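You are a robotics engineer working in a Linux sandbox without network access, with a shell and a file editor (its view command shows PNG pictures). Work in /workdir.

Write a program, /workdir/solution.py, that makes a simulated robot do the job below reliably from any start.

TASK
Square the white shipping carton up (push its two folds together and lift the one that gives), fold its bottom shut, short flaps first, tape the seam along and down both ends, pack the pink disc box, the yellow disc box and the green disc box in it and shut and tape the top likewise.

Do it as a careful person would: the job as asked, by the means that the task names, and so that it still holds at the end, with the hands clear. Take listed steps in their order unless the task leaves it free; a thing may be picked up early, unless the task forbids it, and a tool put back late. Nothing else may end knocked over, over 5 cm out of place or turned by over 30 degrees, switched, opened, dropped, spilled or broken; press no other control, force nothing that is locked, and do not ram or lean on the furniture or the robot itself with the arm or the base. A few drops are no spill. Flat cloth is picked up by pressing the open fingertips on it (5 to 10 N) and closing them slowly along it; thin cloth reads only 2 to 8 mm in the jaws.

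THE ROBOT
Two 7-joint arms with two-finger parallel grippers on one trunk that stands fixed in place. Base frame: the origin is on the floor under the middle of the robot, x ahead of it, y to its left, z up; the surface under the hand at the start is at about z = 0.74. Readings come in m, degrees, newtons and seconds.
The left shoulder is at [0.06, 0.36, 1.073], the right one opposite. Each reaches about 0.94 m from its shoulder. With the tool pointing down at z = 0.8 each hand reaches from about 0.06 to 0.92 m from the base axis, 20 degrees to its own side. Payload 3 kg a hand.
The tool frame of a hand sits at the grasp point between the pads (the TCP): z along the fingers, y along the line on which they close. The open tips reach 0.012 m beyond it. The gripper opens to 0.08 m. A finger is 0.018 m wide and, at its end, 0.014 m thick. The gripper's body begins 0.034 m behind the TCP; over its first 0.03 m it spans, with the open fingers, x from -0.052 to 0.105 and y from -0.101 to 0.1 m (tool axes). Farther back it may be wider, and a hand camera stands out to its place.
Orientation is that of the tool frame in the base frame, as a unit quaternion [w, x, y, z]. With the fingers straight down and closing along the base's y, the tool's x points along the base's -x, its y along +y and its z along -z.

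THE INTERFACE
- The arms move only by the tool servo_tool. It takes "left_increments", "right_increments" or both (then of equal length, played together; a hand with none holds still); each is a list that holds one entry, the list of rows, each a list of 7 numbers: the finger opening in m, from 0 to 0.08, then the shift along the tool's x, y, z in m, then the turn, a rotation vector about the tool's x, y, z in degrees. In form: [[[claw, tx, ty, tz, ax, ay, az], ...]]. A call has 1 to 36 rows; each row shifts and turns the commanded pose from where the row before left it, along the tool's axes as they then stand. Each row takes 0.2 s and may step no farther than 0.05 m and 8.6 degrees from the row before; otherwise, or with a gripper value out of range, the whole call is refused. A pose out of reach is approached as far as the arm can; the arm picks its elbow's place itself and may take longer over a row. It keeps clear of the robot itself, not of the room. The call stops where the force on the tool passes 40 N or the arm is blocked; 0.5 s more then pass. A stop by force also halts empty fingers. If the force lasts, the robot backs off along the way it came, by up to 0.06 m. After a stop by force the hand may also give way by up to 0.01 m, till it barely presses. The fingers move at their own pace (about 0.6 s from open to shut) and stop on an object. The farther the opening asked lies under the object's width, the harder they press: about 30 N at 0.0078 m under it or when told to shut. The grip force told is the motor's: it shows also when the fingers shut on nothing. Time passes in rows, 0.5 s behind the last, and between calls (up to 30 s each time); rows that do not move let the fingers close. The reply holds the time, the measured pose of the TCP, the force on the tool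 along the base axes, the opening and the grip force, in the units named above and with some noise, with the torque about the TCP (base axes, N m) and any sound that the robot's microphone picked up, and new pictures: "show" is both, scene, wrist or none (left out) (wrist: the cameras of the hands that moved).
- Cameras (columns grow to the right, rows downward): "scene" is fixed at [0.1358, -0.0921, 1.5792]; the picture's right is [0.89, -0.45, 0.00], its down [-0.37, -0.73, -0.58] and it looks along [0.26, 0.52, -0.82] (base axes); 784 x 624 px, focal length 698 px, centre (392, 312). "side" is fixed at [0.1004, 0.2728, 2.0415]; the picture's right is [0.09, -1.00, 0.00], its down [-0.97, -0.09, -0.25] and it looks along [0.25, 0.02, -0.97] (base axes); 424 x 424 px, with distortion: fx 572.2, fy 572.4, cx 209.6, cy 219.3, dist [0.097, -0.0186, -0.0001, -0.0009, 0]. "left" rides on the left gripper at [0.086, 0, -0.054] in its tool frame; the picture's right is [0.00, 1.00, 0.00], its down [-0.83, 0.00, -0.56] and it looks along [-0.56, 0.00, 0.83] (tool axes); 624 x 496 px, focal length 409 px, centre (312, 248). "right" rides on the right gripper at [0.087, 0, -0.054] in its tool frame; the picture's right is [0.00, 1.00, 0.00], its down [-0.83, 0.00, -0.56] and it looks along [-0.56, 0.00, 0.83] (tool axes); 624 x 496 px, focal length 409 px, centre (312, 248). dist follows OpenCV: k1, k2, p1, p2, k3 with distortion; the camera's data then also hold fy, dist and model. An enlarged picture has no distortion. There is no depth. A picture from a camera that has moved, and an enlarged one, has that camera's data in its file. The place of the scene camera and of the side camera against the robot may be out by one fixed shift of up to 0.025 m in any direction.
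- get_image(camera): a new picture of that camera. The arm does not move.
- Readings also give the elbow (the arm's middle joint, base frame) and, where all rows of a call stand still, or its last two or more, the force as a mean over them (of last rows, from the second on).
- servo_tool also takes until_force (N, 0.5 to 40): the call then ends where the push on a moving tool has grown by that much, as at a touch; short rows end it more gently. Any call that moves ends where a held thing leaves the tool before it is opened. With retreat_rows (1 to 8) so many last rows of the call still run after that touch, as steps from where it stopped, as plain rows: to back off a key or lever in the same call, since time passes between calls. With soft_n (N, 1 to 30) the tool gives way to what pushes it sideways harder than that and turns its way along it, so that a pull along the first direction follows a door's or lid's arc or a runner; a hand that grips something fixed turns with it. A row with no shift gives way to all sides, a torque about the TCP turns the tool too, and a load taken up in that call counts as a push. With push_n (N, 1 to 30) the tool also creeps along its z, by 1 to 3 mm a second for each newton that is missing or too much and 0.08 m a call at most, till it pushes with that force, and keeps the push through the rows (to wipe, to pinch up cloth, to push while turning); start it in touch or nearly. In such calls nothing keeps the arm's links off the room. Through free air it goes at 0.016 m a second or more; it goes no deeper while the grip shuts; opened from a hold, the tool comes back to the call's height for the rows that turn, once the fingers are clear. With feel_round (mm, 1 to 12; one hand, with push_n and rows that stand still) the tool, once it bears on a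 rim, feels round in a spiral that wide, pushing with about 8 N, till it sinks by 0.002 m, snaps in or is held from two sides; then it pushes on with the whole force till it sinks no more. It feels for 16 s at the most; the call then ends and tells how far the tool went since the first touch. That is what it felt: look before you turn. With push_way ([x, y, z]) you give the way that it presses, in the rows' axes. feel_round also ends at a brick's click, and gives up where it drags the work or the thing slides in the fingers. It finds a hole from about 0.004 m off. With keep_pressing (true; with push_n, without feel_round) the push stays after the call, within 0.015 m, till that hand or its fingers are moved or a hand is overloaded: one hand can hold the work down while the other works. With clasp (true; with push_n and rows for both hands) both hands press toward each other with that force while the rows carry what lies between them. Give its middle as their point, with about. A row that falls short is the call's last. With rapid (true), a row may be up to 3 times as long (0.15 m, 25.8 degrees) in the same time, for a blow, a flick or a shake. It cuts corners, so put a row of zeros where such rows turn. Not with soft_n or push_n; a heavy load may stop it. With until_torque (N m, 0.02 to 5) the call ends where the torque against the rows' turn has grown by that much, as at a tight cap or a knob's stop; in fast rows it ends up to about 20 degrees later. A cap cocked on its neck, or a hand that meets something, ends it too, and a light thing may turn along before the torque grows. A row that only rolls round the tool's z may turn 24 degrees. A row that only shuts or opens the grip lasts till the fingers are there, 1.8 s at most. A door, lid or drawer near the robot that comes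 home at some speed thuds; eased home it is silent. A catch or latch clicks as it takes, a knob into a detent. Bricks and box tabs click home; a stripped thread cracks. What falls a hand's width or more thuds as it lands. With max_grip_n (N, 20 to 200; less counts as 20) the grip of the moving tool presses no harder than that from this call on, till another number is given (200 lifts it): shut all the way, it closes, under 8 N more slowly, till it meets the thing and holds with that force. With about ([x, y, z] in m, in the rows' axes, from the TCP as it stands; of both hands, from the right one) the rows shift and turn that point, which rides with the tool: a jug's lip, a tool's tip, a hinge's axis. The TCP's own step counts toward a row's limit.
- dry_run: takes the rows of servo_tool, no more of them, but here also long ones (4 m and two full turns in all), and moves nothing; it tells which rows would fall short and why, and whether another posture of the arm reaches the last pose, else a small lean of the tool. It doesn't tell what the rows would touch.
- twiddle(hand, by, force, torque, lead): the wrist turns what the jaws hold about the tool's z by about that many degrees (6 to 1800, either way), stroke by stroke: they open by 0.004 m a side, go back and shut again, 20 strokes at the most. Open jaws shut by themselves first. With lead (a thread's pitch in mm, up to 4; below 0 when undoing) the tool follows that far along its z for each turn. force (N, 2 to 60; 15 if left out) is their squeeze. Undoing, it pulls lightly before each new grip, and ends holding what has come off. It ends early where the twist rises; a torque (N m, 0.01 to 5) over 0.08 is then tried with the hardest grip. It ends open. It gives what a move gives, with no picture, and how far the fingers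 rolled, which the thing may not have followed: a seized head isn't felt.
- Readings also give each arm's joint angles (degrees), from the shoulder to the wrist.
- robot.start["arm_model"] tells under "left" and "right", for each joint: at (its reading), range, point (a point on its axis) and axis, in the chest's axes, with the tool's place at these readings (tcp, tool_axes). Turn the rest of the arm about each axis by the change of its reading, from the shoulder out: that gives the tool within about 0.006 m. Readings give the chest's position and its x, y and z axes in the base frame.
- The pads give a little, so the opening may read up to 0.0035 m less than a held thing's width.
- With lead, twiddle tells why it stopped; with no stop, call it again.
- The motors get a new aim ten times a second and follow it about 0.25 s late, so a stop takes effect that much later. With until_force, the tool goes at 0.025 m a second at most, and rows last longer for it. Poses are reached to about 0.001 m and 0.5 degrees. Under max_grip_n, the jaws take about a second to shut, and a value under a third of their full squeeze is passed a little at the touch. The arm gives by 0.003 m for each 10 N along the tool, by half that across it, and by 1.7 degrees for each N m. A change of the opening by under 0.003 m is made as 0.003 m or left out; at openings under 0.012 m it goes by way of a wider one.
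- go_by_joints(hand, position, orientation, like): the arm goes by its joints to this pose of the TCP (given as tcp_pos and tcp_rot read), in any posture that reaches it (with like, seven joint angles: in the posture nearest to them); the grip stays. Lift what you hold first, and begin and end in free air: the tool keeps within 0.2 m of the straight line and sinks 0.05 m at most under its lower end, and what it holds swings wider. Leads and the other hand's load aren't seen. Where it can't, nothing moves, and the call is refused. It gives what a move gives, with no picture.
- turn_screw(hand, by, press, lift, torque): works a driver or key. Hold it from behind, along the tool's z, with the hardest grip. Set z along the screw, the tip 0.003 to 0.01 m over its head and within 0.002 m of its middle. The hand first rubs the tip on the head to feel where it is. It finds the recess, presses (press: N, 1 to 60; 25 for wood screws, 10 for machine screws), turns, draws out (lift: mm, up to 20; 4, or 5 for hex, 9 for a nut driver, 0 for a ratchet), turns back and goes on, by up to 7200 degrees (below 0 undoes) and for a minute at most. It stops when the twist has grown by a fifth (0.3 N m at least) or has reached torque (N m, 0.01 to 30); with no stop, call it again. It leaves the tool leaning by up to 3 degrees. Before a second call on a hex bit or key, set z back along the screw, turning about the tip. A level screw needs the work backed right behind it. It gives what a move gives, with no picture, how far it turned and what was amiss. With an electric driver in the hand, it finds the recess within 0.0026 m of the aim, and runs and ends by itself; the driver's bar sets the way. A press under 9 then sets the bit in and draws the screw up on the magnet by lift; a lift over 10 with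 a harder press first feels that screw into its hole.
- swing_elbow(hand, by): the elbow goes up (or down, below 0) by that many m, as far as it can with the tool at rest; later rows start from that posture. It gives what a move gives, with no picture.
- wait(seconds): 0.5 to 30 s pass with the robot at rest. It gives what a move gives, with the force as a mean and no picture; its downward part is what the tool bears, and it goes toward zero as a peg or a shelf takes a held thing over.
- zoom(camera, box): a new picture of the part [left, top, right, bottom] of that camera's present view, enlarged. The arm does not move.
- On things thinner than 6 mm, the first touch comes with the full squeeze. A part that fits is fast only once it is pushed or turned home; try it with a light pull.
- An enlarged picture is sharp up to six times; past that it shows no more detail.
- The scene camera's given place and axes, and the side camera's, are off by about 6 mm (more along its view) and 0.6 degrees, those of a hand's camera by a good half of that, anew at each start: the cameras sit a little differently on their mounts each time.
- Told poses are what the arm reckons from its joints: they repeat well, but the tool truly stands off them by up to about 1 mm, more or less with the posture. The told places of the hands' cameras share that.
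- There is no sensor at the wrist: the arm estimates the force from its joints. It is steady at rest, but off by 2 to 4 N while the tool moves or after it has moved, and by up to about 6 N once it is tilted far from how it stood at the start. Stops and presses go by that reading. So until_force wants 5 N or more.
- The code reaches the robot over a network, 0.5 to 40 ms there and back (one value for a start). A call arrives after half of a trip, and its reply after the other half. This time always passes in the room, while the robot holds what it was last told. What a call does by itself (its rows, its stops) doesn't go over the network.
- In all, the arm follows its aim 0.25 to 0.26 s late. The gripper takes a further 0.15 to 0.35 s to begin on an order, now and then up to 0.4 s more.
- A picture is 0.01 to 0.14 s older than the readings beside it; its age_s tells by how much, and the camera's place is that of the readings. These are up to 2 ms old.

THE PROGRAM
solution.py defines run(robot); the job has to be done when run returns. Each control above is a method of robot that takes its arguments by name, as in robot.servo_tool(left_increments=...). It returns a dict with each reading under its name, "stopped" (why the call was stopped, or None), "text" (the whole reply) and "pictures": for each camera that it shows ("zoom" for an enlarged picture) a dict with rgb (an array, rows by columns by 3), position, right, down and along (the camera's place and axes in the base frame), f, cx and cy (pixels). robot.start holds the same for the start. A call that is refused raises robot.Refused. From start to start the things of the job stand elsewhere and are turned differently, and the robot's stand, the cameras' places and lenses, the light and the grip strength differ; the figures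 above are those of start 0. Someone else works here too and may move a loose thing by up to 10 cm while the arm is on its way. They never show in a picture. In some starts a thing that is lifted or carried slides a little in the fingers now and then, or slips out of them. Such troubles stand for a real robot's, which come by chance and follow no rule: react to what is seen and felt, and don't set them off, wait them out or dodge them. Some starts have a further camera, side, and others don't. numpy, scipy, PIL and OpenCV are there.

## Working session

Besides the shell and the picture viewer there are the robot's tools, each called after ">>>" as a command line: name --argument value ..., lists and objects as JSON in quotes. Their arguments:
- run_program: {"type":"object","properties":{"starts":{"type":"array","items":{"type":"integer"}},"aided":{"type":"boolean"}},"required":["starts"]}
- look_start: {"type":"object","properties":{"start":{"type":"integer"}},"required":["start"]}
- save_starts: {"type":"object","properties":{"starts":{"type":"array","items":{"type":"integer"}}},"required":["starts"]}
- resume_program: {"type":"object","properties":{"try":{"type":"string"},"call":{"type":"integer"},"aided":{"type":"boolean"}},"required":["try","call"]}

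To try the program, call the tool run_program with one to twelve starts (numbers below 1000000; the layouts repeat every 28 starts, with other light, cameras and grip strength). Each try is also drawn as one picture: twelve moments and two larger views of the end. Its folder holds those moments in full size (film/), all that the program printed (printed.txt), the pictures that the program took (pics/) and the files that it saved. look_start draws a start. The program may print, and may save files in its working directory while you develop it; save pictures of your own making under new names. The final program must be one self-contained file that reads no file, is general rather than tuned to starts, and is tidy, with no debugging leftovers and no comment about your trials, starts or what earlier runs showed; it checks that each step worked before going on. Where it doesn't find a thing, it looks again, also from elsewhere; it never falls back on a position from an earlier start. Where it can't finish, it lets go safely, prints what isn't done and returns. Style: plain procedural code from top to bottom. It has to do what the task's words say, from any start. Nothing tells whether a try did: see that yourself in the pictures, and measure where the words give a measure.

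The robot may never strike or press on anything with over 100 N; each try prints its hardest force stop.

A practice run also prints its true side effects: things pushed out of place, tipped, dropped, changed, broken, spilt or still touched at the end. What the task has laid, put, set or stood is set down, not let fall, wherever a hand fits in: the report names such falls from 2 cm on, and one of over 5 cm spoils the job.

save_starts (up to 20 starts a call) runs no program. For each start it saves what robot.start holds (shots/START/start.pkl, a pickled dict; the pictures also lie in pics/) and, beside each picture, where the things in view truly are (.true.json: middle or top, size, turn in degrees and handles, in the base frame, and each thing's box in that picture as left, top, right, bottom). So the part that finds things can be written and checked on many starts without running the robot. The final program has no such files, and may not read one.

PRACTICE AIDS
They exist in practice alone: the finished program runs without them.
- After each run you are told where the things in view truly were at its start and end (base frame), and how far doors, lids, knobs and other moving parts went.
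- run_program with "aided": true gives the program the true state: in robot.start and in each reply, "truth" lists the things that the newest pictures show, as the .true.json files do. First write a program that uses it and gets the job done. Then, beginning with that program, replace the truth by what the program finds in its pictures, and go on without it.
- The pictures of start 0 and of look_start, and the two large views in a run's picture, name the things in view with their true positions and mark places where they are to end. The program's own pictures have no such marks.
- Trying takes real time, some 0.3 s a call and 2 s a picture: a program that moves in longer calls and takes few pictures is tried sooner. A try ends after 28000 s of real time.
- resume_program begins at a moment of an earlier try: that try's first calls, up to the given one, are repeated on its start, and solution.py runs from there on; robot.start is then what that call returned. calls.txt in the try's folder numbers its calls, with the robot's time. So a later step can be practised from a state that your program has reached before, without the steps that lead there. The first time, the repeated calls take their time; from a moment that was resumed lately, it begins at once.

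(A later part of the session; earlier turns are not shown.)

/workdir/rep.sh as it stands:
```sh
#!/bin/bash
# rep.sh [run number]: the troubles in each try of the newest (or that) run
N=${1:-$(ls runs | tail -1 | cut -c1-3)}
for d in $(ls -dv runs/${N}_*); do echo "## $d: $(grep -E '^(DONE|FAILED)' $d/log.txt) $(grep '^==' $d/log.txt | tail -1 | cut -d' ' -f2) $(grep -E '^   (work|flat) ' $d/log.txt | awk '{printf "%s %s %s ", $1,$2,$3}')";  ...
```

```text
truly, at the start (base frame, m): disc box middle [0.487, 0.357, 0.778], turned 166.0 degrees; white shipping carton inside top [0.646, 0.227, 0.813], turned -149.0 degrees; disc box middle [0.608, 0.516, 0.778], turned -154.0 degrees; disc box middle [0.692, 0.418, 0.778], turned 119.0 degrees; white shipping carton back top flap middle [0.594, 0.044, 0.75], turned to 0.0 degrees (shut 90.0, open 0.0); white shipping carton right top flap middle [0.566, 0.031, 0.744], turned to -0.0 degrees (shut 90.0, open 0.0); white shipping carton back wall middle [0.549, 0.117, 0.75], turned to 178.0 degrees (shut 90.0, open 0.0); white shipping carton right wall middle [0.524, 0.101, 0.744], turned to 2.0 degrees (shut 90.0, open 0.0); red tape gun middle [0.611, -0.092, 0.769], turned 2.0 degrees; white shipping carton back bottom flap middle [0.505, 0.189, 0.75], turned to 0.0 degrees (shut 90.0, open 0.0); white shipping carton right bottom flap middle [0.481, 0.171, 0.744], turned to -0.0 degrees (shut 90.0, open 0.0); white shipping carton front top flap middle [0.713, 0.116, 0.741], turned to 0.0 degrees (shut 90.0, open 0.0); white shipping carton left top flap middle [0.737, 0.135, 0.747], turned to 0.0 degrees (shut 90.0, open 0.0); white shipping carton left wall middle [0.695, 0.205, 0.747], turned to 2.0 degrees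 (shut 90.0, open 0.0); white shipping carton front bottom flap middle [0.624, 0.262, 0.741], turned to 0.0 degrees (shut 90.0, open 0.0); white shipping carton left bottom flap middle [0.652, 0.275, 0.747], turned to 0.0 degrees (shut 90.0, open 0.0)
truly, at the end (base frame, m): white shipping carton middle [0.537, 0.19, 0.791], turned 1.0 degrees; disc box middle [0.588, 0.146, 0.784], turned -179.0 degrees; white shipping carton inside top [0.538, 0.119, 0.747], turned 1.0 degrees; disc box middle [0.589, 0.092, 0.784], turned -178.0 degrees; disc box middle [0.498, 0.146, 0.784], turned 2.0 degrees; white shipping carton back top flap middle [0.546, 0.083, 0.841], turned to 90.1 degrees (shut 90.0, open 0.0); white shipping carton left top flap middle [0.475, 0.119, 0.838], turned to 90.0 degrees (shut 90.0, open 0.0); white shipping carton front top flap middle [0.538, 0.155, 0.841], turned to 90.3 degrees (shut 90.0, open 0.0); white shipping carton right top flap middle [0.608, 0.119, 0.838], turned to 90.0 degrees (shut 90.0, open 0.0); white shipping carton back wall middle [0.546, 0.047, 0.791], turned to 92.7 degrees (shut 90.0, open 0.0); white shipping carton left wall middle [0.44, 0.116, 0.791], turned to 87.3 degrees (shut 90.0, open 0.0)
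truly, parts that move: white shipping carton back top flap turns from 90 (shut) to 0 (open) degrees: 0 at the start, -107.8 to 90.3 on the way, 90.1 at the end; white shipping carton right top flap turns from 90 (shut) to 0 (open) degrees: -0 at the start, -0 to 101.8 on the way, 90 at the end; white shipping carton back wall turns from 90 (shut) to 0 (open) degrees: 178 at the start, 59.3 to 178 on the way, 92.7 at the end; white shipping carton right wall turns from 90 (shut) to 0 (open) degrees: 2 at the start, 2 to 120.7 on the way, 87.3 at the end; white shipping carton back bottom flap turns from 90 (shut) to 0 (open) degrees: 0 at the start, -1.6 to 90.3 on the way, 90 at the end; white shipping carton right bottom flap turns from 90 (shut) to 0 (open) degrees: -0 at the start, -0 to 113.2 on the way, 89.7 at the end; white shipping carton front top flap turns from 90 (shut) to 0 (open) degrees: 0 at the start, -107.1 to 90.3 on the way, 90.3 at the end; white shipping carton left top flap turns from 90 (shut) to 0 (open) degrees: 0 at the start, 0 to 101.8 on the way, 90 at the end

start 70: the program ran to its end; ended at 249 s after 108 calls; force stops 0; side effects: none; picture: runs/096_start70/film.png
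truly, at the start (base frame, m): white shipping carton middle [0.554, 0.197, 0.741], turned -64.0 degrees; disc box middle [0.476, 0.435, 0.778], turned -168.0 degrees; white shipping carton inside top [0.514, 0.177, 0.813], turned -64.0 degrees; disc box middle [0.597, 0.514, 0.778], turned -165.0 degrees; disc box middle [0.699, 0.489, 0.778], turned 118.0 degrees; white shipping carton back bottom flap middle [0.539, 0.034, 0.75], turned to 0.0 degrees (shut 90.0, open 0.0); white shipping carton front bottom flap middle [0.477, 0.159, 0.741], turned to 0.0 degrees (shut 90.0, open 0.0); white shipping carton right bottom flap middle [0.555, 0.008, 0.744], turned to -0.0 degrees (shut 90.0, open 0.0); white shipping carton left bottom flap middle [0.467, 0.188, 0.747], turned to 0.0 degrees (shut 90.0, open 0.0); white shipping carton back wall middle [0.616, 0.072, 0.75], turned to 178.0 degrees (shut 90.0, open 0.0); white shipping carton right wall middle [0.629, 0.044, 0.744], turned to 2.0 degrees (shut 90.0, open 0.0); white shipping carton left wall middle [0.541, 0.224, 0.747], turned to 2.0 degrees (shut 90.0, open 0.0); red tape gun middle [0.615, -0.102, 0.769], turned -2.0 degrees; white shipping carton back top flap middle [0.692, 0.109, 0.75], turned to 0.0 degrees (shut 90.0, open 0.0); white shipping carton right top flap middle [0.702, 0.081, 0.744], turned to -0.0 degrees (shut 90.0, open 0.0); white shipping carton front top flap middle [0.63, 0.235, 0.741], turned to 0.0 degrees (shut 90.0, open 0.0)
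truly, at the end (base frame, m): white shipping carton middle [0.566, 0.203, 0.86], turned 174.0 degrees; disc box middle [0.476, 0.435, 0.778], turned -168.0 degrees; white shipping carton inside top [0.558, 0.132, 0.905], turned 174.0 degrees; disc box middle [0.597, 0.514, 0.778], turned -165.0 degrees; disc box middle [0.699, 0.489, 0.778], turned 118.0 degrees; white shipping carton back bottom flap middle [0.545, 0.061, 0.946], turned to 0.3 degrees (shut 90.0, open 0.0); white shipping carton front bottom flap middle [0.566, 0.203, 0.946], turned to 0.1 degrees (shut 90.0, open 0.0); white shipping carton right bottom flap middle [0.455, 0.143, 0.942], turned to 0.0 degrees (shut 90.0, open 0.0); white shipping carton back wall middle [0.545, 0.061, 0.86], turned to 92.4 degrees (shut 90.0, open 0.0); white shipping carton left bottom flap middle [0.657, 0.121, 0.942], turned to 0.0 degrees (shut 90.0, open 0.0); white shipping carton right wall middle [0.455, 0.143, 0.86], turned to 87.6 degrees (shut 90.0, open 0.0); white shipping carton left wall middle [0.657, 0.121, 0.86], turned to 87.6 degrees (shut 90.0, open 0.0)
truly, parts that move: white shipping carton back bottom flap turns from 90 (shut) to 0 (open) degrees: 0 at the start, -1.7 to 0.5 on the way, 0.3 at the end; white shipping carton front bottom flap turns from 90 (shut) to 0 (open) degrees: 0 at the start, 0 to 0.1 on the way, 0.1 at the end; white shipping carton right bottom flap turns from 90 (shut) to 0 (open) degrees: -0 at the start, -0 to -0 on the way, 0 at the end; white shipping carton left bottom flap turns from 90 (shut) to 0 (open) degrees: 0 at the start, 0 to 0 on the way, 0 at the end; white shipping carton back wall turns from 90 (shut) to 0 (open) degrees: 178 at the start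, 48.9 to 178 on the way, 92.4 at the end; white shipping carton right wall turns from 90 (shut) to 0 (open) degrees: 2 at the start, 2 to 131.1 on the way, 87.6 at the end; white shipping carton left wall turns from 90 (shut) to 0 (open) degrees: 2 at the start, 2 to 131.1 on the way, 87.6 at the end; white shipping carton back top flap turns from 90 (shut) to 0 (open) degrees: 0 at the start, 0 to 0.1 on the way, 0.1 at the end

start 81: the program ran to its end; ended at 661 s after 284 calls; force stops 0; side effects: none; picture: runs/096_start81/film.png
truly, at the start (base frame, m): white shipping carton middle [0.755, -0.305, 0.741], turned -120.0 degrees; disc box middle [0.811, -0.024, 0.778], turned 73.0 degrees; white shipping carton inside top [0.717, -0.283, 0.813], turned -120.0 degrees; disc box middle [0.766, -0.11, 0.778], turned 147.0 degrees; disc box middle [0.906, -0.153, 0.778], turned -31.0 degrees; white shipping carton back bottom flap middle [0.611, -0.383, 0.75], turned to 0.0 degrees (shut 90.0, open 0.0); white shipping carton right bottom flap middle [0.599, -0.411, 0.744], turned to -0.0 degrees (shut 90.0, open 0.0); white shipping carton front bottom flap middle [0.681, -0.262, 0.741], turned to 0.0 degrees (shut 90.0, open 0.0); white shipping carton left bottom flap middle [0.699, -0.238, 0.747], turned to 0.0 degrees (shut 90.0, open 0.0); white shipping carton back wall middle [0.685, -0.426, 0.75], turned to 178.0 degrees (shut 90.0, open 0.0); white shipping carton right wall middle [0.67, -0.452, 0.744], turned to 2.0 degrees (shut 90.0, open 0.0); red tape gun middle [0.435, -0.573, 0.769], turned -38.0 degrees; white shipping carton left wall middle [0.77, -0.279, 0.747], turned to 2.0 degrees (shut 90.0, open 0.0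); white shipping carton back top flap middle [0.759, -0.469, 0.75], turned to 0.0 degrees (shut 90.0, open 0.0); white shipping carton front top flap middle [0.829, -0.348, 0.741], turned to 0.0 degrees (shut 90.0, open 0.0)
truly, at the end (base frame, m): white shipping carton middle [0.637, -0.22, 0.86], turned 174.0 degrees; disc box middle [0.811, -0.024, 0.778], turned 73.0 degrees; white shipping carton inside top [0.629, -0.292, 0.905], turned 174.0 degrees; disc box middle [0.766, -0.11, 0.778], turned 147.0 degrees; disc box middle [0.845, -0.189, 0.778], turned -31.0 degrees; white shipping carton front bottom flap middle [0.633, -0.256, 0.91], turned to 90.1 degrees (shut 90.0, open 0.0); white shipping carton right bottom flap middle [0.56, -0.286, 0.907], turned to 89.8 degrees (shut 90.0, open 0.0); white shipping carton back bottom flap middle [0.619, -0.327, 0.91], turned to 89.9 degrees (shut 90.0, open 0.0); white shipping carton back wall middle [0.615, -0.362, 0.86], turned to 92.7 degrees (shut 90.0, open 0.0); white shipping carton right wall middle [0.525, -0.281, 0.86], turned to 87.3 degrees (shut 90.0, open 0.0); white shipping carton left bottom flap middle [0.692, -0.297, 0.907], turned to 89.8 degrees (shut 90.0, open 0.0); white shipping carton left wall middle [0.727, -0.302, 0.86], turned to 87.3 degrees (shut 90.0, open 0.0)
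truly, parts that move: white shipping carton back bottom flap turns from 90 (shut) to 0 (open) degrees: 0 at the start, -1.9 to 90.3 on the way, 89.9 at the end; white shipping carton right bottom flap turns from 90 (shut) to 0 (open) degrees: -0 at the start, -0 to 108.6 on the way, 89.8 at the end; white shipping carton front bottom flap turns from 90 (shut) to 0 (open) degrees: 0 at the start, -1.5 to 90.3 on the way, 90.1 at the end; white shipping carton left bottom flap turns from 90 (shut) to 0 (open) degrees: 0 at the start, 0 to 107.8 on the way, 89.8 at the end; white shipping carton back wall turns from 90 (shut) to 0 (open) degrees: 178 at the start, 48.5 to 178 on the way, 92.7 at the end; white shipping carton right wall turns from 90 (shut) to 0 (open) degrees: 2 at the start, 2 to 131.5 on the way, 87.3 at the end; white shipping carton left wall turns from 90 (shut) to 0 (open) degrees: 2 at the start, 2 to 131.5 on the way, 87.3 at the end; white shipping carton back top flap turns from 90 (shut) to 0 (open) degrees: 0 at the start, -0.6 to 2.6 on the way, 1.4 at the end
```

```bash
cd /workdir && ./rep.sh 096 180 7
```

```text
## runs/096_start56: DONE t=1061 17 work 443,145,0 0.6+2.6 flat 431,277,25 3.4+4.6 
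   shift pink 415,493,22 395,533,52 askew 0
## runs/096_start57: DONE t=1026 17 work 551,114,0 0.3+0.1 flat 622,164,351 0.9+0.9 
   shift green 549,404,112 509,484,127 askew 0
## runs/096_start58: FAILED tape the top 16 work 553,101,0 0.4+0.1 flat 556,119,-20 2.2+1.0 
   shift pink 605,334,118 645,414,118 askew 0
     !! t=217.9 right hand : row 3 (row 3: the arm is stretched; short by 0.022 m and 0.0 degrees)
     !! t=659.2 stopped in row 7 (left hand): the held thing left the tool
SNAG pack the pink box: a move was stopped: stopped in row 7 (left hand): the held thing left the tool
[snag] t=659.2 | L p=641,426,902 e=0,0,0 F=0,0,-2 g=0.0 q=-11,19,4,120,-2,41,-67 | R p=356,-181,1282 e=1,-1,1 F=0,1,-2 q=12,-44,10,128,13,86,-35
SNAG It has not worked to pack the pink box.
     !! t=696.5 stopped in row 7 (left hand): the held thing left the tool
## runs/096_start59: DONE t=1065 17 work 506,103,6 0.6+0.6 flat 440,91,5 1.2+1.0 
   shift pink 402,464,-30 402,464,-60 askew -30
## runs/096_start60: DONE t=1066 17 work 520,132,0 0.1+0.3 flat 565,183,-10 1.0+1.0 
     !! t=178.5 right hand : row 2 (row 2: the arm is stretched; short by 0.011 m and 0.0 degrees)
     ?? t=182.7 right drift from 19,65,49,28,-9,128,-126 to -10,-28,45,125,22,73,-29 not -27,-39,56,124,34,79,-39
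   shift green 690,490,151 690,470,151 askew 0
## runs/096_start61: DONE t=1274 17 work 522,130,0 0.1+0.3 flat 528,175,-20 1.2+1.1 
     !! t=179.1 right hand : row 2 (row 2: the arm is stretched; short by 0.01 m and 0.0 degrees)
     !! t=456.3 stopped in row 14 (right hand): the held thing left the tool
   shift green 528,583,58 528,563,73 askew 15
SNAG It has not worked to tape the top.
## runs/096_start62: FAILED look the table over 0 
     ?? t=1.3 wall gap -247 q=-17,-33,2,147,1,66,-16 p=417,455,1095
     ?? t=9.7 wall gap -26 q=-43,-48,66,106,46,94,-50 p=379,-58,1211
SNAG look the table over: the pink is not found.
[snag] t=9.7 | L p=379,-58,1211 e=0,0,1 F=0,-1,1 q=-43,-48,66,106,46,94,-50 | R p=295,-384,1210 e=1,0,0 F=0,0,-2 q=35,-69,-22,145,-19,98,-18
     ?? t=27.8 wall gap -76 q=-44,-46,65,101,44,97,-49 p=379,-57,1241
     ?? t=31.0 wall gap -76 q=-44,-46,65,101,44,97,-49 p=379,-57,1241
     ?? t=34.3 wall gap -20 q=-43,-46,67,105,45,93,-51 p=382,-62,1210
## runs/096_start63: DONE t=1065 17 work 511,96,0 0.3+0.3 flat 526,153,5 0.9+1.1 
     ?? t=576.8 left drift from 12,2,10,140,24,34,-87 to -20,16,35,144,17,20,-92 not 8,13,9,143,33,23,-103
   shift green 448,504,14 448,464,14 askew -90
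## runs/096_start64: DONE t=1250 17 work 627,-269,-12 7.9+1.7 flat 574,-330,-25 1.5+2.1 
   shift green 912,-94,127 872,-94,82 askew 89
   shift pink 751,-82,-21 771,-82,23 askew 44
   shift yellow 873,-201,93 833,-361,48 askew -30
   shift green 872,-94,83 812,-74,98 askew -90
## runs/096_start65: DONE t=1161 17 work 540,131,0 0.2+0.2 flat 537,167,-30 2.8+1.4 
   shift pink 489,356,-15 449,416,-15 askew 0
     ?? t=228.4 right drift from 16,56,36,48,-5,108,-136 to 23,62,34,27,-5,122,-134 not 28,66,33,12,-6,131,-133
     !! t=228.4 right hand : row 2 (row 2: the arm is stretched; short by 0.007 m and 0.0 degrees)
     !! t=652.1 heard: thud
     !! t=652.1 stopped in row 12 (left hand): the held thing left the tool
SNAG pack the pink box: a move was stopped: stopped in row 12 (left hand): the held thing left the tool
[snag] t=652.1 | L p=440,417,988 e=0,0,0 F=-1,1,0 g=0.0 q=-24,-23,16,155,8,47,-29 | R p=343,-150,1281 e=0,0,-1 F=1,-1,1 q=9,-44,16,128,17,86,-34
## runs/096_start70: FAILED fold the short bottom flaps 4 work 556,130,-6 0.3+0.5 flat 550,181,-25 1.2+1.1 
     !! t=178.9 right hand : row 3 (row 3: the arm is stretched; short by 0.022 m and 0.0 degrees)
SNAG fold the short bottom flaps: the arms have no postures for the next move.
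[snag] t=185.5 | L p=456,311,1211 e=0,1,1 F=0,-1,0 q=5,-30,0,129,3,79,-56 | R p=421,-24,1212 e=-1,1,1 F=2,1,1 q=6,-18,32,115,10,77,-14
SNAG It has not worked to fold the short bottom flaps.
[snag] t=199.1 | L p=456,309,1210 e=0,-1,0 F=1,-1,2 q=6,-30,0,128,4,80,-56 | R p=421,-25,1210 e=0,0,0 F=3,-1,2 q=6,-18,32,116,11,76,-15
[snag] t=212.4 | L p=456,310,1210 e=0,0,0 F=1,-1,2 q=6,-30,0,129,3,79,-56 | R p=421,-25,1210 e=0,0,0 F=1,0,2 q=6,-18,32,115,10,77,-14
[snag] t=225.6 | L p=456,309,1211 e=0,-1,0 F=2,-1,1 q=6,-30,0,128,3,80,-55 | R p=421,-25,1211 e=0,0,1 F=1,1,2 q=6,-18,31,115,11,76,-15
## runs/096_start81: FAILED put the tape gun back 7 work 625,-295,-6 7.5+1.6 flat 635,-352,15 1.0+2.3 
   shift green 905,-151,148 845,-191,148 askew 0
     ?? t=268.9 right drift from 146,-61,-116,59,-33,127,-152 to 161,-66,-100,26,-52,150,-154 not 162,-61,-120,28,-35,146,-158
     !! t=539.4 heard: thud
     !! t=539.4 stopped in row 8 (right hand): the held thing left the tool
SNAG It has not worked to tape the bottom.
SNAG tape the bottom: the arms have no postures for the next move.
[snag] t=557.8 | L p=458,6,1281 e=0,1,-1 F=1,-1,1 q=-3,-14,37,103,14,79,-28 | R p=814,-312,1148 e=0,0,0 F=0,-2,0 q=0,39,7,52,-6,84,-168
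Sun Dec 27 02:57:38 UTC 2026
```

```bash
cd /workdir; ls; wc -l src/*.py; ls runs | tail -15
```

```text
__pycache__
b.sh
ed.py
fin.sh
geo.py
gv.py
kin.py
lay.py
mk.sh
mkcache.py
mont.py
off.py
old
ortho.py
pics
rep.sh
runs
shots
show.sh
sim.py
solution.py
src
start0
t1.py
t10.py
t11.py
t12.py
t13.py
t14.py
t15.py
t16.py
t17.py
t18.py
t19.py
t2.py
t20.py
t21.py
t22.py
t23.py
t24.py
t25.py
t3.py
t4.py
t5.py
t6.py
t7.py
t8.py
t9.py
v
vis.py
     1 src/_r.py
   500 src/core.py
   110 src/dev.py
   129 src/find.py
     6 src/head.py
   535 src/job.py
   198 src/paths.py
   263 src/room.py
   332 src/see.py
    31 src/truth.py
    19 src/x1.py
    18 src/x2.py
  2142 total
091_start36
092_start38
093_start38
096_start56
096_start57
096_start58
096_start59
096_start60
096_start61
096_start62
096_start63
096_start64
096_start65
096_start70
096_start81
```

```bash
cd /workdir; cat src/core.py
```

```text
import itertools
import re

import cv2
import numpy as np
from scipy.spatial import cKDTree
from scipy.spatial.transform import Rotation

X, Y, Z = np.eye(3)
HANDS = ('left', 'right')
SIDE = {'left': 1, 'right': -1}
TABLE, TALLEST = 0.74, 1.01
TIP = np.array([0, 0, 0.012])
EYE = np.array([0.0865, 0, -0.054])
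S = {}


class Snag(Exception):
    """A step did not work out."""


# ---------------------------------------------------------------- geometry

def sin(degrees):
    return np.sin(np.radians(degrees))


def cos(degrees):
    return np.cos(np.radians(degrees))


def unit(v):
    return np.array(v, float) / np.linalg.norm(v)


def rot(axis, degrees):
    return Rotation.from_rotvec(unit(axis) * np.radians(degrees)).as_matrix()


def heading(degrees):
    return np.array([cos(degrees), sin(degrees), 0])


def azimuth(v):
    return np.degrees(np.arctan2(v[1], v[0]))


def wrap(degrees, period=360):
    return (degrees + period / 2) % period - period / 2


def turn_between(R0, R1):
    return Rotation.from_matrix(R0.T @ R1).as_rotvec(degrees=True)


def frame(z, x):
    """Axes with this z, and x as near to the given one as can be."""
    z = unit(z)
    x = unit(x - z * (x @ z))
    return np.column_stack([x, np.cross(z, x), z])


def leaning(way, degrees):
    """The direction that leans from straight down toward a level way."""
    return way * sin(degrees) - Z * cos(degrees)


def tip_at(point, R, opening, tip=TIP):
    """The hand pose that puts a point of the fingers (tool axes) at a place."""
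    return point - R @ np.array(tip), R, opening


def moved(pose, by):
    return (pose[0] + by,) + tuple(pose[1:])


def raised(pose, by):
    return moved(pose, by * Z)


def backed(pose, by):
    return moved(pose, -by * pose[1][:, 2])


def between(start, path, step, turn):
    """The poses at even steps from start through each pose of the path, as a list per leg."""
    legs = []
    for end in path:
        by = turn_between(start[1], end[1])
        count = int(np.ceil(max(np.linalg.norm(end[0] - start[0]) / step, np.linalg.norm(by) / turn, 1e-6) - 1e-9))
        legs.append((start, end, by, max(count, 1)))
        start = end
    return legs


def along(leg, share):
    start, end, by, _ = leg
    return start[0] + (end[0] - start[0]) * share, start[1] @ Rotation.from_rotvec(by * share, degrees=True).as_matrix()


# ---------------------------------------------------------------- moving the hands

def measured(hand):
    w, x, y, z = S['reply'][hand + '_tcp_rot']
    return np.array(S['reply'][hand + '_tcp_pos']), Rotation.from_quat([x, y, z, w]).as_matrix()


def force(hand):
    return np.array(S['reply'][hand + '_ft_force'])


def jaws(hand):
    return S['reply'][hand + '_gripper_width']


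def joints(hand):
    return np.array(S['reply'][hand + '_joint angles'], float)


def take_reply(reply):
    S['reply'] = reply
    for line in re.findall(r'heard: (.*)', reply['text']):
        S['heard'] += re.findall(r'[a-z]+', line)
    return reply


def sync(hand):
    S[hand] = measured(hand) + (S[hand][2],)


def keep_off_wall():
    """Raises the left elbow if the servo has let it swing out toward the room's wall."""
    for _ in range(3):
        balls = arm_balls('left', joints('left')[None])[0]
        shoulder, elbow, wrist = balls[1:3].mean(0), balls[5:7].mean(0), balls[WRIST - 1]
        outward = unit(np.cross(Z, wrist - shoulder))
        if wall_gaps(balls)[LINKS:WRIST].min() > 0.022 or (elbow - shoulder) @ outward < 0.02:
            return
        print('SNAG elbow', I(joints('left')))  # dev
        take_reply(S['robot'].swing_elbow(hand='left', by=0.012))


def servo(left=None, right=None, step=0.04, turn=8, hold=0, **options):
    """Leads the hands through their poses (place, axes, opening), leg by leg together. Tells why it stopped."""
    paths = {h: p if isinstance(p, list) else [p] for h, p in zip(HANDS, (left, right)) if p is not None}
    count = max(len(p) for p in paths.values())
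    legs = {h: between(S[h], p + p[-1:] * (count - len(p)), step, turn) for h, p in paths.items()}
    poses = {h: [S[h]] for h in paths}
    for k in range(count):
        rows = max(legs[h][k][3] for h in paths)
        for h in paths:
            poses[h] += [along(legs[h][k], (i + 1) / rows) + (legs[h][k][1][2],) for i in range(rows)]
    for h in paths:
        poses[h] += poses[h][-1:] * hold
    for first in range(0, len(poses[h]) - 1, 36):
        rows = {}
        for h in paths:
            part = poses[h][first:first + 37]
            rows[h + '_increments'] = [[[float(v) for v in (b[2], *(a[1].T @ (b[0] - a[0])), *turn_between(a[1], b[1]))]
                                        for a, b in zip(part, part[1:])]]
            S[h] = part[-1]
        reply = take_reply(S['robot'].servo_tool(**rows, **options))
        trace(paths, rows)  # dev
        if reply['stopped'] or 'commanded pose' in reply['text']:
            for h in paths:
                sync(h)
        if 'left' in paths:
            keep_off_wall()
        if reply['stopped']:
            return reply['stopped']
    return None


def work(left=None, right=None, **options):
    """A move that may touch things, and must get to its end."""
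    stopped = servo(left, right, **options)
    if stopped:
        raise Snag('a move was stopped: ' + stopped)


def move(left=None, right=None, **options):
    """A move through free air; what it misses its end by is made good."""
    work(left, right, **options)
    for hand, path in zip(HANDS, (left, right)):
        for attempt in range(3):
            aim, (place, axes) = S[hand], measured(hand)
            if path is None or np.linalg.norm(aim[0] - place) < 0.002 and np.linalg.norm(turn_between(aim[1], axes)) < 0.8:
                break
            if attempt == 2:
                if np.linalg.norm(aim[0] - place) > 0.01:
                    sync(hand)
                    raise Snag('the %s hand does not reach its place' % hand)
            else:
                sync(hand)
                work(**{hand: aim}, step=0.02, turn=4, hold=1)


def led(lead, other):
    """The paths of the lead hand, which is the one nearer to the work, and of the other hand, in the order left, right."""
    return (lead, other)[::SIDE[S['lead']]]


def shifted(hand, by):
    return moved(S[hand], by)


def set_jaws(hand, opening):
    work(**{hand: S[hand][:2] + (opening,)}, hold=3)
    return jaws(hand)


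def pause(seconds):
    take_reply(S['robot'].wait(seconds=seconds))


# ---------------------------------------------------------------- choosing the arms' postures

# Balls that cover an arm: its shoulder, then its links, its wrist and its hand from these numbers on.
BALL_RADII = np.array([75, 75, 75, 75, 75, 65, 65, 65, 65, 50, 50, 50, 60, 55, 55, 55, 38, 38, 38, 28, 20]) / 1000
LINKS, WRIST, HAND = 3, 13, 16
TOOL_BALLS = np.array([[0, 0, -.245], [0, 0, -.2], [0, 0, -.15], [0, -.068, -.07], [0, 0, -.07], [0, .068, -.07],
                       [.093, 0, -.068], [0, 0, -.005]])


def arm_chain(hand, Q):
    """Tool places, tool axes, joint points and joint axes for a batch of joint readings."""
    model = S['arms'][hand]
    R, t, points, axes = np.tile(np.eye(3), (len(Q), 1, 1)), np.tile(S['chest'], (len(Q), 1)), [], []
    for i in range(7):
        axis, point = unit(model['axis'][i]), np.array(model['point'][i])
        points.append(R @ point + t)
        axes.append(R @ axis)
        Ri = Rotation.from_rotvec((Q[:, i:i + 1] - model['at'][i]) * axis, degrees=True).as_matrix()
        t, R = t + np.einsum('nij,nj->ni', R, point - Ri @ point), R @ Ri
    return R @ np.array(model['tcp']) + t, R @ np.array(model['tool_axes']).T, np.stack(points, 1), np.stack(axes, 1)


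def arm_balls(hand, Q):
    p, R, points, axes = arm_chain(hand, Q)
    shoulder, upper, elbow, wrist = (points[:, i] for i in (1, 2, 3, 4))
    balls = [shoulder - 0.12 * Z, shoulder + 0.06 * axes[:, 1], shoulder - 0.06 * axes[:, 1]]
    balls += [(shoulder + upper) / 2, upper, elbow + 0.05 * axes[:, 3], elbow - 0.05 * axes[:, 3]]
    forearm = SIDE[hand] * axes[:, 4]
    balls += [wrist + back * forearm for back in (0.3, 0.2)]
    balls += [wrist + back * forearm - 0.085 * axes[:, 5] for back in (0.13, 0.06, 0)] + [wrist]
    return np.concatenate([np.stack(balls, 1), p[:, None] + TOOL_BALLS @ R.transpose(0, 2, 1)], 1)


def arm_solve(hand, Q, place, axes, rounds):
    """Moves each posture to the pose by the least joint motion, as the servo does."""
    for left in range(rounds, -1, -1):
        p, R, points, joint_axes = arm_chain(hand, Q)
        miss = np.hstack([place - p, 0.3 * Rotation.from_matrix(axes @ R.transpose(0, 2, 1)).as_rotvec()])
        if not left:
            return Q, np.linalg.norm(miss, axis=1)
        J = np.concatenate([np.cross(joint_axes, p[:, None] - points), 0.3 * joint_axes], 2)
        dq = (J @ np.linalg.solve(J.transpose(0, 2, 1) @ J + 1e-4 * np.eye(6), miss[..., None]))[..., 0]
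        Q = Q + np.degrees(dq / np.maximum(1, np.abs(dq).max(1, keepdims=True) / 0.4))


def shortfall(room, wanted):
    return np.clip(1 - room / wanted, 0, None) ** 2


def wall_gaps(balls):
    normal, distance = S['wall']
    return distance - balls @ normal - BALL_RADII


def posture_cost(hand, Q, other, paired=False):
    """Grows near the joints' ends, the room's wall, the things on the table and the other arm's balls.
    Hands that work as a pair may come near each other."""
    low, high = np.array(S['arms'][hand]['range']).T
    low[3] = 30
    margin = np.minimum(Q - low, high - Q)
    cost = shortfall(margin, 25).sum(1) + 20 * (margin.min(1) < 2) + 0.5 * (Q[:, 2] / 90) ** 2
    balls = arm_balls(hand, Q)
    to_wall = wall_gaps(balls)
    cost += 6 * shortfall(to_wall[:, LINKS:WRIST].min(1) - 0.004, 0.046) + shortfall(to_wall[:, WRIST:].min(1), 0.03)
    cluttered = (hand == 'left') | (to_wall > S['lane']) & ((balls - S['corner']) @ S['inward'] > -BALL_RADII)
    cost += 3 * shortfall((balls[..., 2] - BALL_RADII - TABLE - 0.09 * cluttered)[:, LINKS:HAND].min(1), 0.04)
    cost += 6 * shortfall(room(balls[:, LINKS:WRIST], S['at'].keys() & {'leaflet', 'standing carton'}) - 0.055, 0.03)
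    cost += 0.3 * shortfall(balls[:, 5:7, 2].mean(1) - 1.0, 0.3)
    gaps = np.linalg.norm(balls[:, :, None] - other, axis=3) - BALL_RADII[:, None] - BALL_RADII
    gaps[..., HAND:, HAND:] += 1 if paired else -0.015
    gap = gaps.min((1, 2))
    return cost + 4 * shortfall(gap, 0.06) + 20 * (gap < 0.004) + 20 * (to_wall[:, LINKS:WRIST].min(1) < 0.01) + 20 * (to_wall[:, WRIST:].min(1) < 0.002)


def follow(hand, Q, path, other):
    """The worst cost of each posture as the servo leads it along the path, and the postures at the path's poses.
    The other arm's balls are given for each pose if the hands work as a pair, or once if it stands still."""
    paired, other = len(other) > 1, np.broadcast_to(other, (len(path),) + other.shape[1:])
    worst, track = posture_cost(hand, Q, other[0], paired), [Q]
    for k, leg in enumerate(between(path[0], path[1:], 0.04, 10)):
        for i in range(leg[3]):
            share, before = (i + 1) / leg[3], Q
            Q, miss = arm_solve(hand, Q, *along(leg, share), 3)
            jump = np.clip(np.abs(Q - before).max(1) / 22 - 1, 0, None)
            cost = posture_cost(hand, Q, other[k] * (1 - share) + other[k + 1] * share, paired)
            worst = np.maximum(worst, cost + 1000 * miss * (miss > 0.001) + 3 * jump)
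        track.append(Q)
    return worst, np.stack(track, 1)


def postures(hand, pose):
    """A spread of the postures that reach a pose."""
    low, high = np.array(S['arms'][hand]['range']).T
    spread = (-60, -30, 0, 30, 60)
    Q = np.array([joints(hand)] + [[a, 25, b, 120, c, 55, 0] for a in spread for b in spread for c in (-110, -40, 40, 110)])
    twist = Rotation.from_matrix(arm_chain(hand, Q)[1].transpose(0, 2, 1) @ pose[1]).as_quat()
    Q[:, 6] -= SIDE[hand] * np.degrees(2 * np.arctan2(twist[:, 2], twist[:, 3]))
    Q, miss = arm_solve(hand, Q, pose[0], pose[1], 20)
    Q = wrap(Q - (low + high) / 2) + (low + high) / 2
    Q = Q[(miss < 0.001) & (Q > low).all(1) & (Q < high).all(1)]
    return Q[np.unique(np.round(Q / 8), axis=0, return_index=True)[1]]


def to_shoulder(hand, places):
    return (S['chest'] + S['arms'][hand]['point'][0] - places) * (1, 1, 0)


def other_arm(hand):
    other = HANDS[hand == 'left']
    return arm_balls(other, joints(other)[None])


def other_shoulder(hand):
    return other_arm(hand) + 9 * (np.arange(len(BALL_RADII)) >= LINKS)[:, None]


def plan(hand, path, standing, working=None):
    """The ways to get to the path's first pose, the best first: (rank, postures along the path, whether by the joints).
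    The other arm's balls are given as it stands meanwhile, and as it then works along the path, if it does.
    A posture ranks worse if the path would go badly from one just beside it."""
    now, Q = joints(hand)[None], postures(hand, path[0])
    at_rest = posture_cost(hand, now, standing[0])[0]
    way, track = follow(hand, now, [S[hand], path[0]], standing)
    start, ways = measured(hand)[0], np.zeros(len(Q))
    for share in np.linspace(0.1, 0.9, 7) if len(Q) else ():
        midway = now + (Q - now) * share
        place = arm_chain(hand, midway)[0]
        stray = np.linalg.norm(place - start - (path[0][0] - start) * share, axis=1)
        sunk = min(start[2], path[0][0][2]) - place[:, 2]
        ways = np.maximum(ways, posture_cost(hand, midway, standing[0]) + 2 * (stray > 0.18) + 2 * (sunk > 0.045))
    effort = np.append(0.25 + 0.07 * (np.abs(Q - now)[:, :6].sum(1) / 90) ** 2, 0)
    other = standing if working is None else working
    cost, tracks = follow(hand, np.vstack([Q, track[:, -1]]), path, other)
    rank = cost + effort + 0.7 * np.clip(np.append(ways, way) - np.maximum(cost, at_rest), 0, None)
    best = np.argsort(rank)[:12]
    nudged = arm_solve(hand, np.vstack([tracks[best, 0] + (0, 0, by, 0, 0, 0, 0) for by in (-9, 9)]), *path[0][:2], 4)[0]
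    rank[best] += 0.1 * np.clip(follow(hand, nudged, path, other)[0].reshape(2, -1).max(0) - cost[best], 0, 30)
    return [(rank[k], tracks[k], k < len(Q)) for k in best[np.argsort(rank[best])] if rank[k] < 15]


def clear_height(axes):
    """How high the tool must be, turned this way, for the whole hand to pass over all that stands on the table."""
    return TALLEST + 0.07 - ((TOOL_BALLS @ axes.T)[:, 2] - BALL_RADII[-len(TOOL_BALLS):]).min()


def above(hand, pose):
    """The pose at that height; drawn toward the shoulder if the arm does not stretch so far up there."""
    pose = raised(pose, max(0, clear_height(pose[1]) - pose[0][2]))
    back = to_shoulder(hand, pose[0])
    for by in np.arange(0, 0.09, 0.02) if np.linalg.norm(back) > 0.68 else ():
        if len(postures(hand, moved(pose, (by - 0.012) * unit(back)))):
            return moved(pose, by * unit(back))
    return pose


def rise(*hands):
    low = {h: above(h, S[h]) for h in hands if clear_height(S[h][1]) > S[h][0][2] + 0.005}
    if low:
        work(**low)


def travel(hand, pose, ways):
    """Takes the first of these ways that the robot will go. Gives the postures planned from there on."""
    x, y, z, w = Rotation.from_matrix(pose[1]).as_quat()
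    for rank, track, by_joints in ways[:6]:
        if by_joints:
            try:
                reply = take_reply(S['robot'].go_by_joints(hand=hand, position=pose[0].tolist(), like=track[0].tolist(),
                                                           orientation=[float(v) for v in (w, x, y, z)]))
            except S['robot'].Refused:
                continue
            sync(hand)
            if reply['stopped']:
                raise Snag('a move was stopped: ' + reply['stopped'])
        move(**{hand: pose})
        trace_plan(hand, rank, by_joints, track)  # dev
        return track
    raise Snag('the %s arm has no posture for the next move' % hand)


def apart(right, left, distance=0.32):
    """The right hand's pose, taken so far to its side that both hands can turn freely."""
    ahead, aside, _ = (left[0] - right[0]) @ rot(Z, S['work'][2])
    by = np.sqrt(distance ** 2 - ahead ** 2) - aside if abs(ahead) < distance else 0
    return moved(right, -max(by, 0) * heading(S['work'][2] + 90))


def reach_both(*choices):
    """Takes both hands over the first poses of two paths that are gone in step, in postures that suit the whole paths.
    Of several such pairs it takes the easiest, and tells which."""
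    rise(*HANDS)
    found = []
    for ahead, distance in ((0, 0.32), (0.1, 0.32), (0, 0.22)):
        for k, (left, right) in enumerate(choices):
            left, right = [above('left', left[0])] * 2 + left, [above('right', right[0])] + right
            right.insert(0, apart(moved(right[0], ahead * heading(S['work'][2])), left[0], distance))
            for rank, track, _ in plan('left', left, other_shoulder('left'))[:4]:
                ways = plan('right', right, other_arm('right'), arm_balls('left', track))
                found += [(rank + ways[0][0] + (distance < 0.3), k, left, right, ways)] if ways else []
        if found and min(entry[0] for entry in found) < 4.5:
            break
    if not found:
        raise Snag('the arms have no postures for the next move')
    _, best, left, right, ways = min(found, key=lambda entry: entry[0])
    track = travel('right', right[0], ways)
    travel('left', left[0], plan('left', left, other_arm('left'), arm_balls('right', track)))
    move(right=right[1])
    return best


def looking(target, way, slope, distance):
    """The hand pose whose camera sees the target along a level way, so many degrees downward."""
    axes = frame(leaning(way, 56 - slope), -way)
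    return target - distance * leaning(way, 90 - slope) - axes @ EYE, axes, 0.08


def reach(hand, *paths):
    """Takes the hand over the first pose of a path, in a posture that suits the whole path; if need be by a detour.
    Of several paths it takes the first that is easy for the arm, or else the easiest, and tells which."""
    rise(hand)
    found = []
    for detour in (0 * Z, -0.12 * S['wall'][0], 0.1 * S['inward']):
        for k, path in enumerate(paths):
            top = above(hand, path[0])
            over = [moved(top, detour), top]
            ways = plan(hand, over + path, other_arm(hand))
            found += [(ways[0][0] + 0.2 * k + 0.3 * detour.any(), k, over, ways)] if ways else []
            if ways and found[-1][0] < 1.5:
                break
        if found and min(entry[0] - 0.2 * entry[1] for entry in found) < 2.5:
            break
    if not found:
        raise Snag('the %s arm has no posture for the next move' % hand)
    _, best, over, ways = min(found, key=lambda entry: entry[0])
    travel(hand, over[0], ways)
    if (over[0][0] != over[1][0]).any():
        move(**{hand: over[1]})
    return best


def hand_balls(poses):
    return np.vstack([place + TOOL_BALLS @ axes.T for place, axes, _ in poses])


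def park(*hands, clear_of=()):
    """Each hand goes to its own side, from where it looks at the work; farther back if the other hand is to take some poses."""
    rise(*hands)
    if 'right' in hands and np.linalg.norm(apart(S['right'], S['left'])[0] - S['right'][0]) > 0:
        work(right=apart(S['right'], S['left']))
    x, y, yaw = S['work']
    for hand in sorted(hands, reverse=True):
        views = [looking(np.array([x, y, TABLE + 0.14]), heading(yaw - aside * SIDE[hand]), slope - 50 * more, distance + more)
                 for more in ((0.14, 0.07, 0) if clear_of else (0,))
                 for aside, slope, distance in ((55, 52, 0.48), (40, 49, 0.5), (70, 55, 0.48), (85, 62, 0.48), (25, 42, 0.52), (15, 35, 0.6))]
        if clear_of:
            views.sort(key=lambda view: -min(cKDTree(hand_balls(clear_of)).query(hand_balls([view]))[0].min(), 0.19))
        reach(hand, *([view] for view in views))


def make_way(hand, path):
    park(HANDS[hand == 'left'], clear_of=[above(hand, path[0])] + path)


def strain(hand, path):
    """The least that a path asks of an arm, if the other arm is out of the way."""
    path = [above(hand, path[0])] + path
    Q = postures(hand, path[0])
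    return follow(hand, Q, path, other_shoulder(hand))[0].min() if len(Q) else np.inf


def reach_either(options):
    """Of several (hand, path), takes a hand over the start of one that is easy for it. Gives that one."""
    loads = [strain(hand, path) + 0.1 * k for k, (hand, path) in enumerate(options)]
    hand = options[np.argmin(loads)][0]
    paths = [options[k][1] for k in np.argsort(loads) if options[k][0] == hand]
    make_way(hand, paths[0])
    return hand, paths[reach(hand, *paths)]


def begin(robot):
    S.update(robot=robot, arms=robot.start['arm_model'], chest=np.array(robot.start['chest position']),
             heard=[], wall=(Y, 9.0), lane=0, casts={}, mounts=np.zeros((2, 6)), at={}, held={})
    take_reply(robot.start)
    for hand in HANDS:
        S[hand] = measured(hand) + (min(jaws(hand), 0.08),)
```

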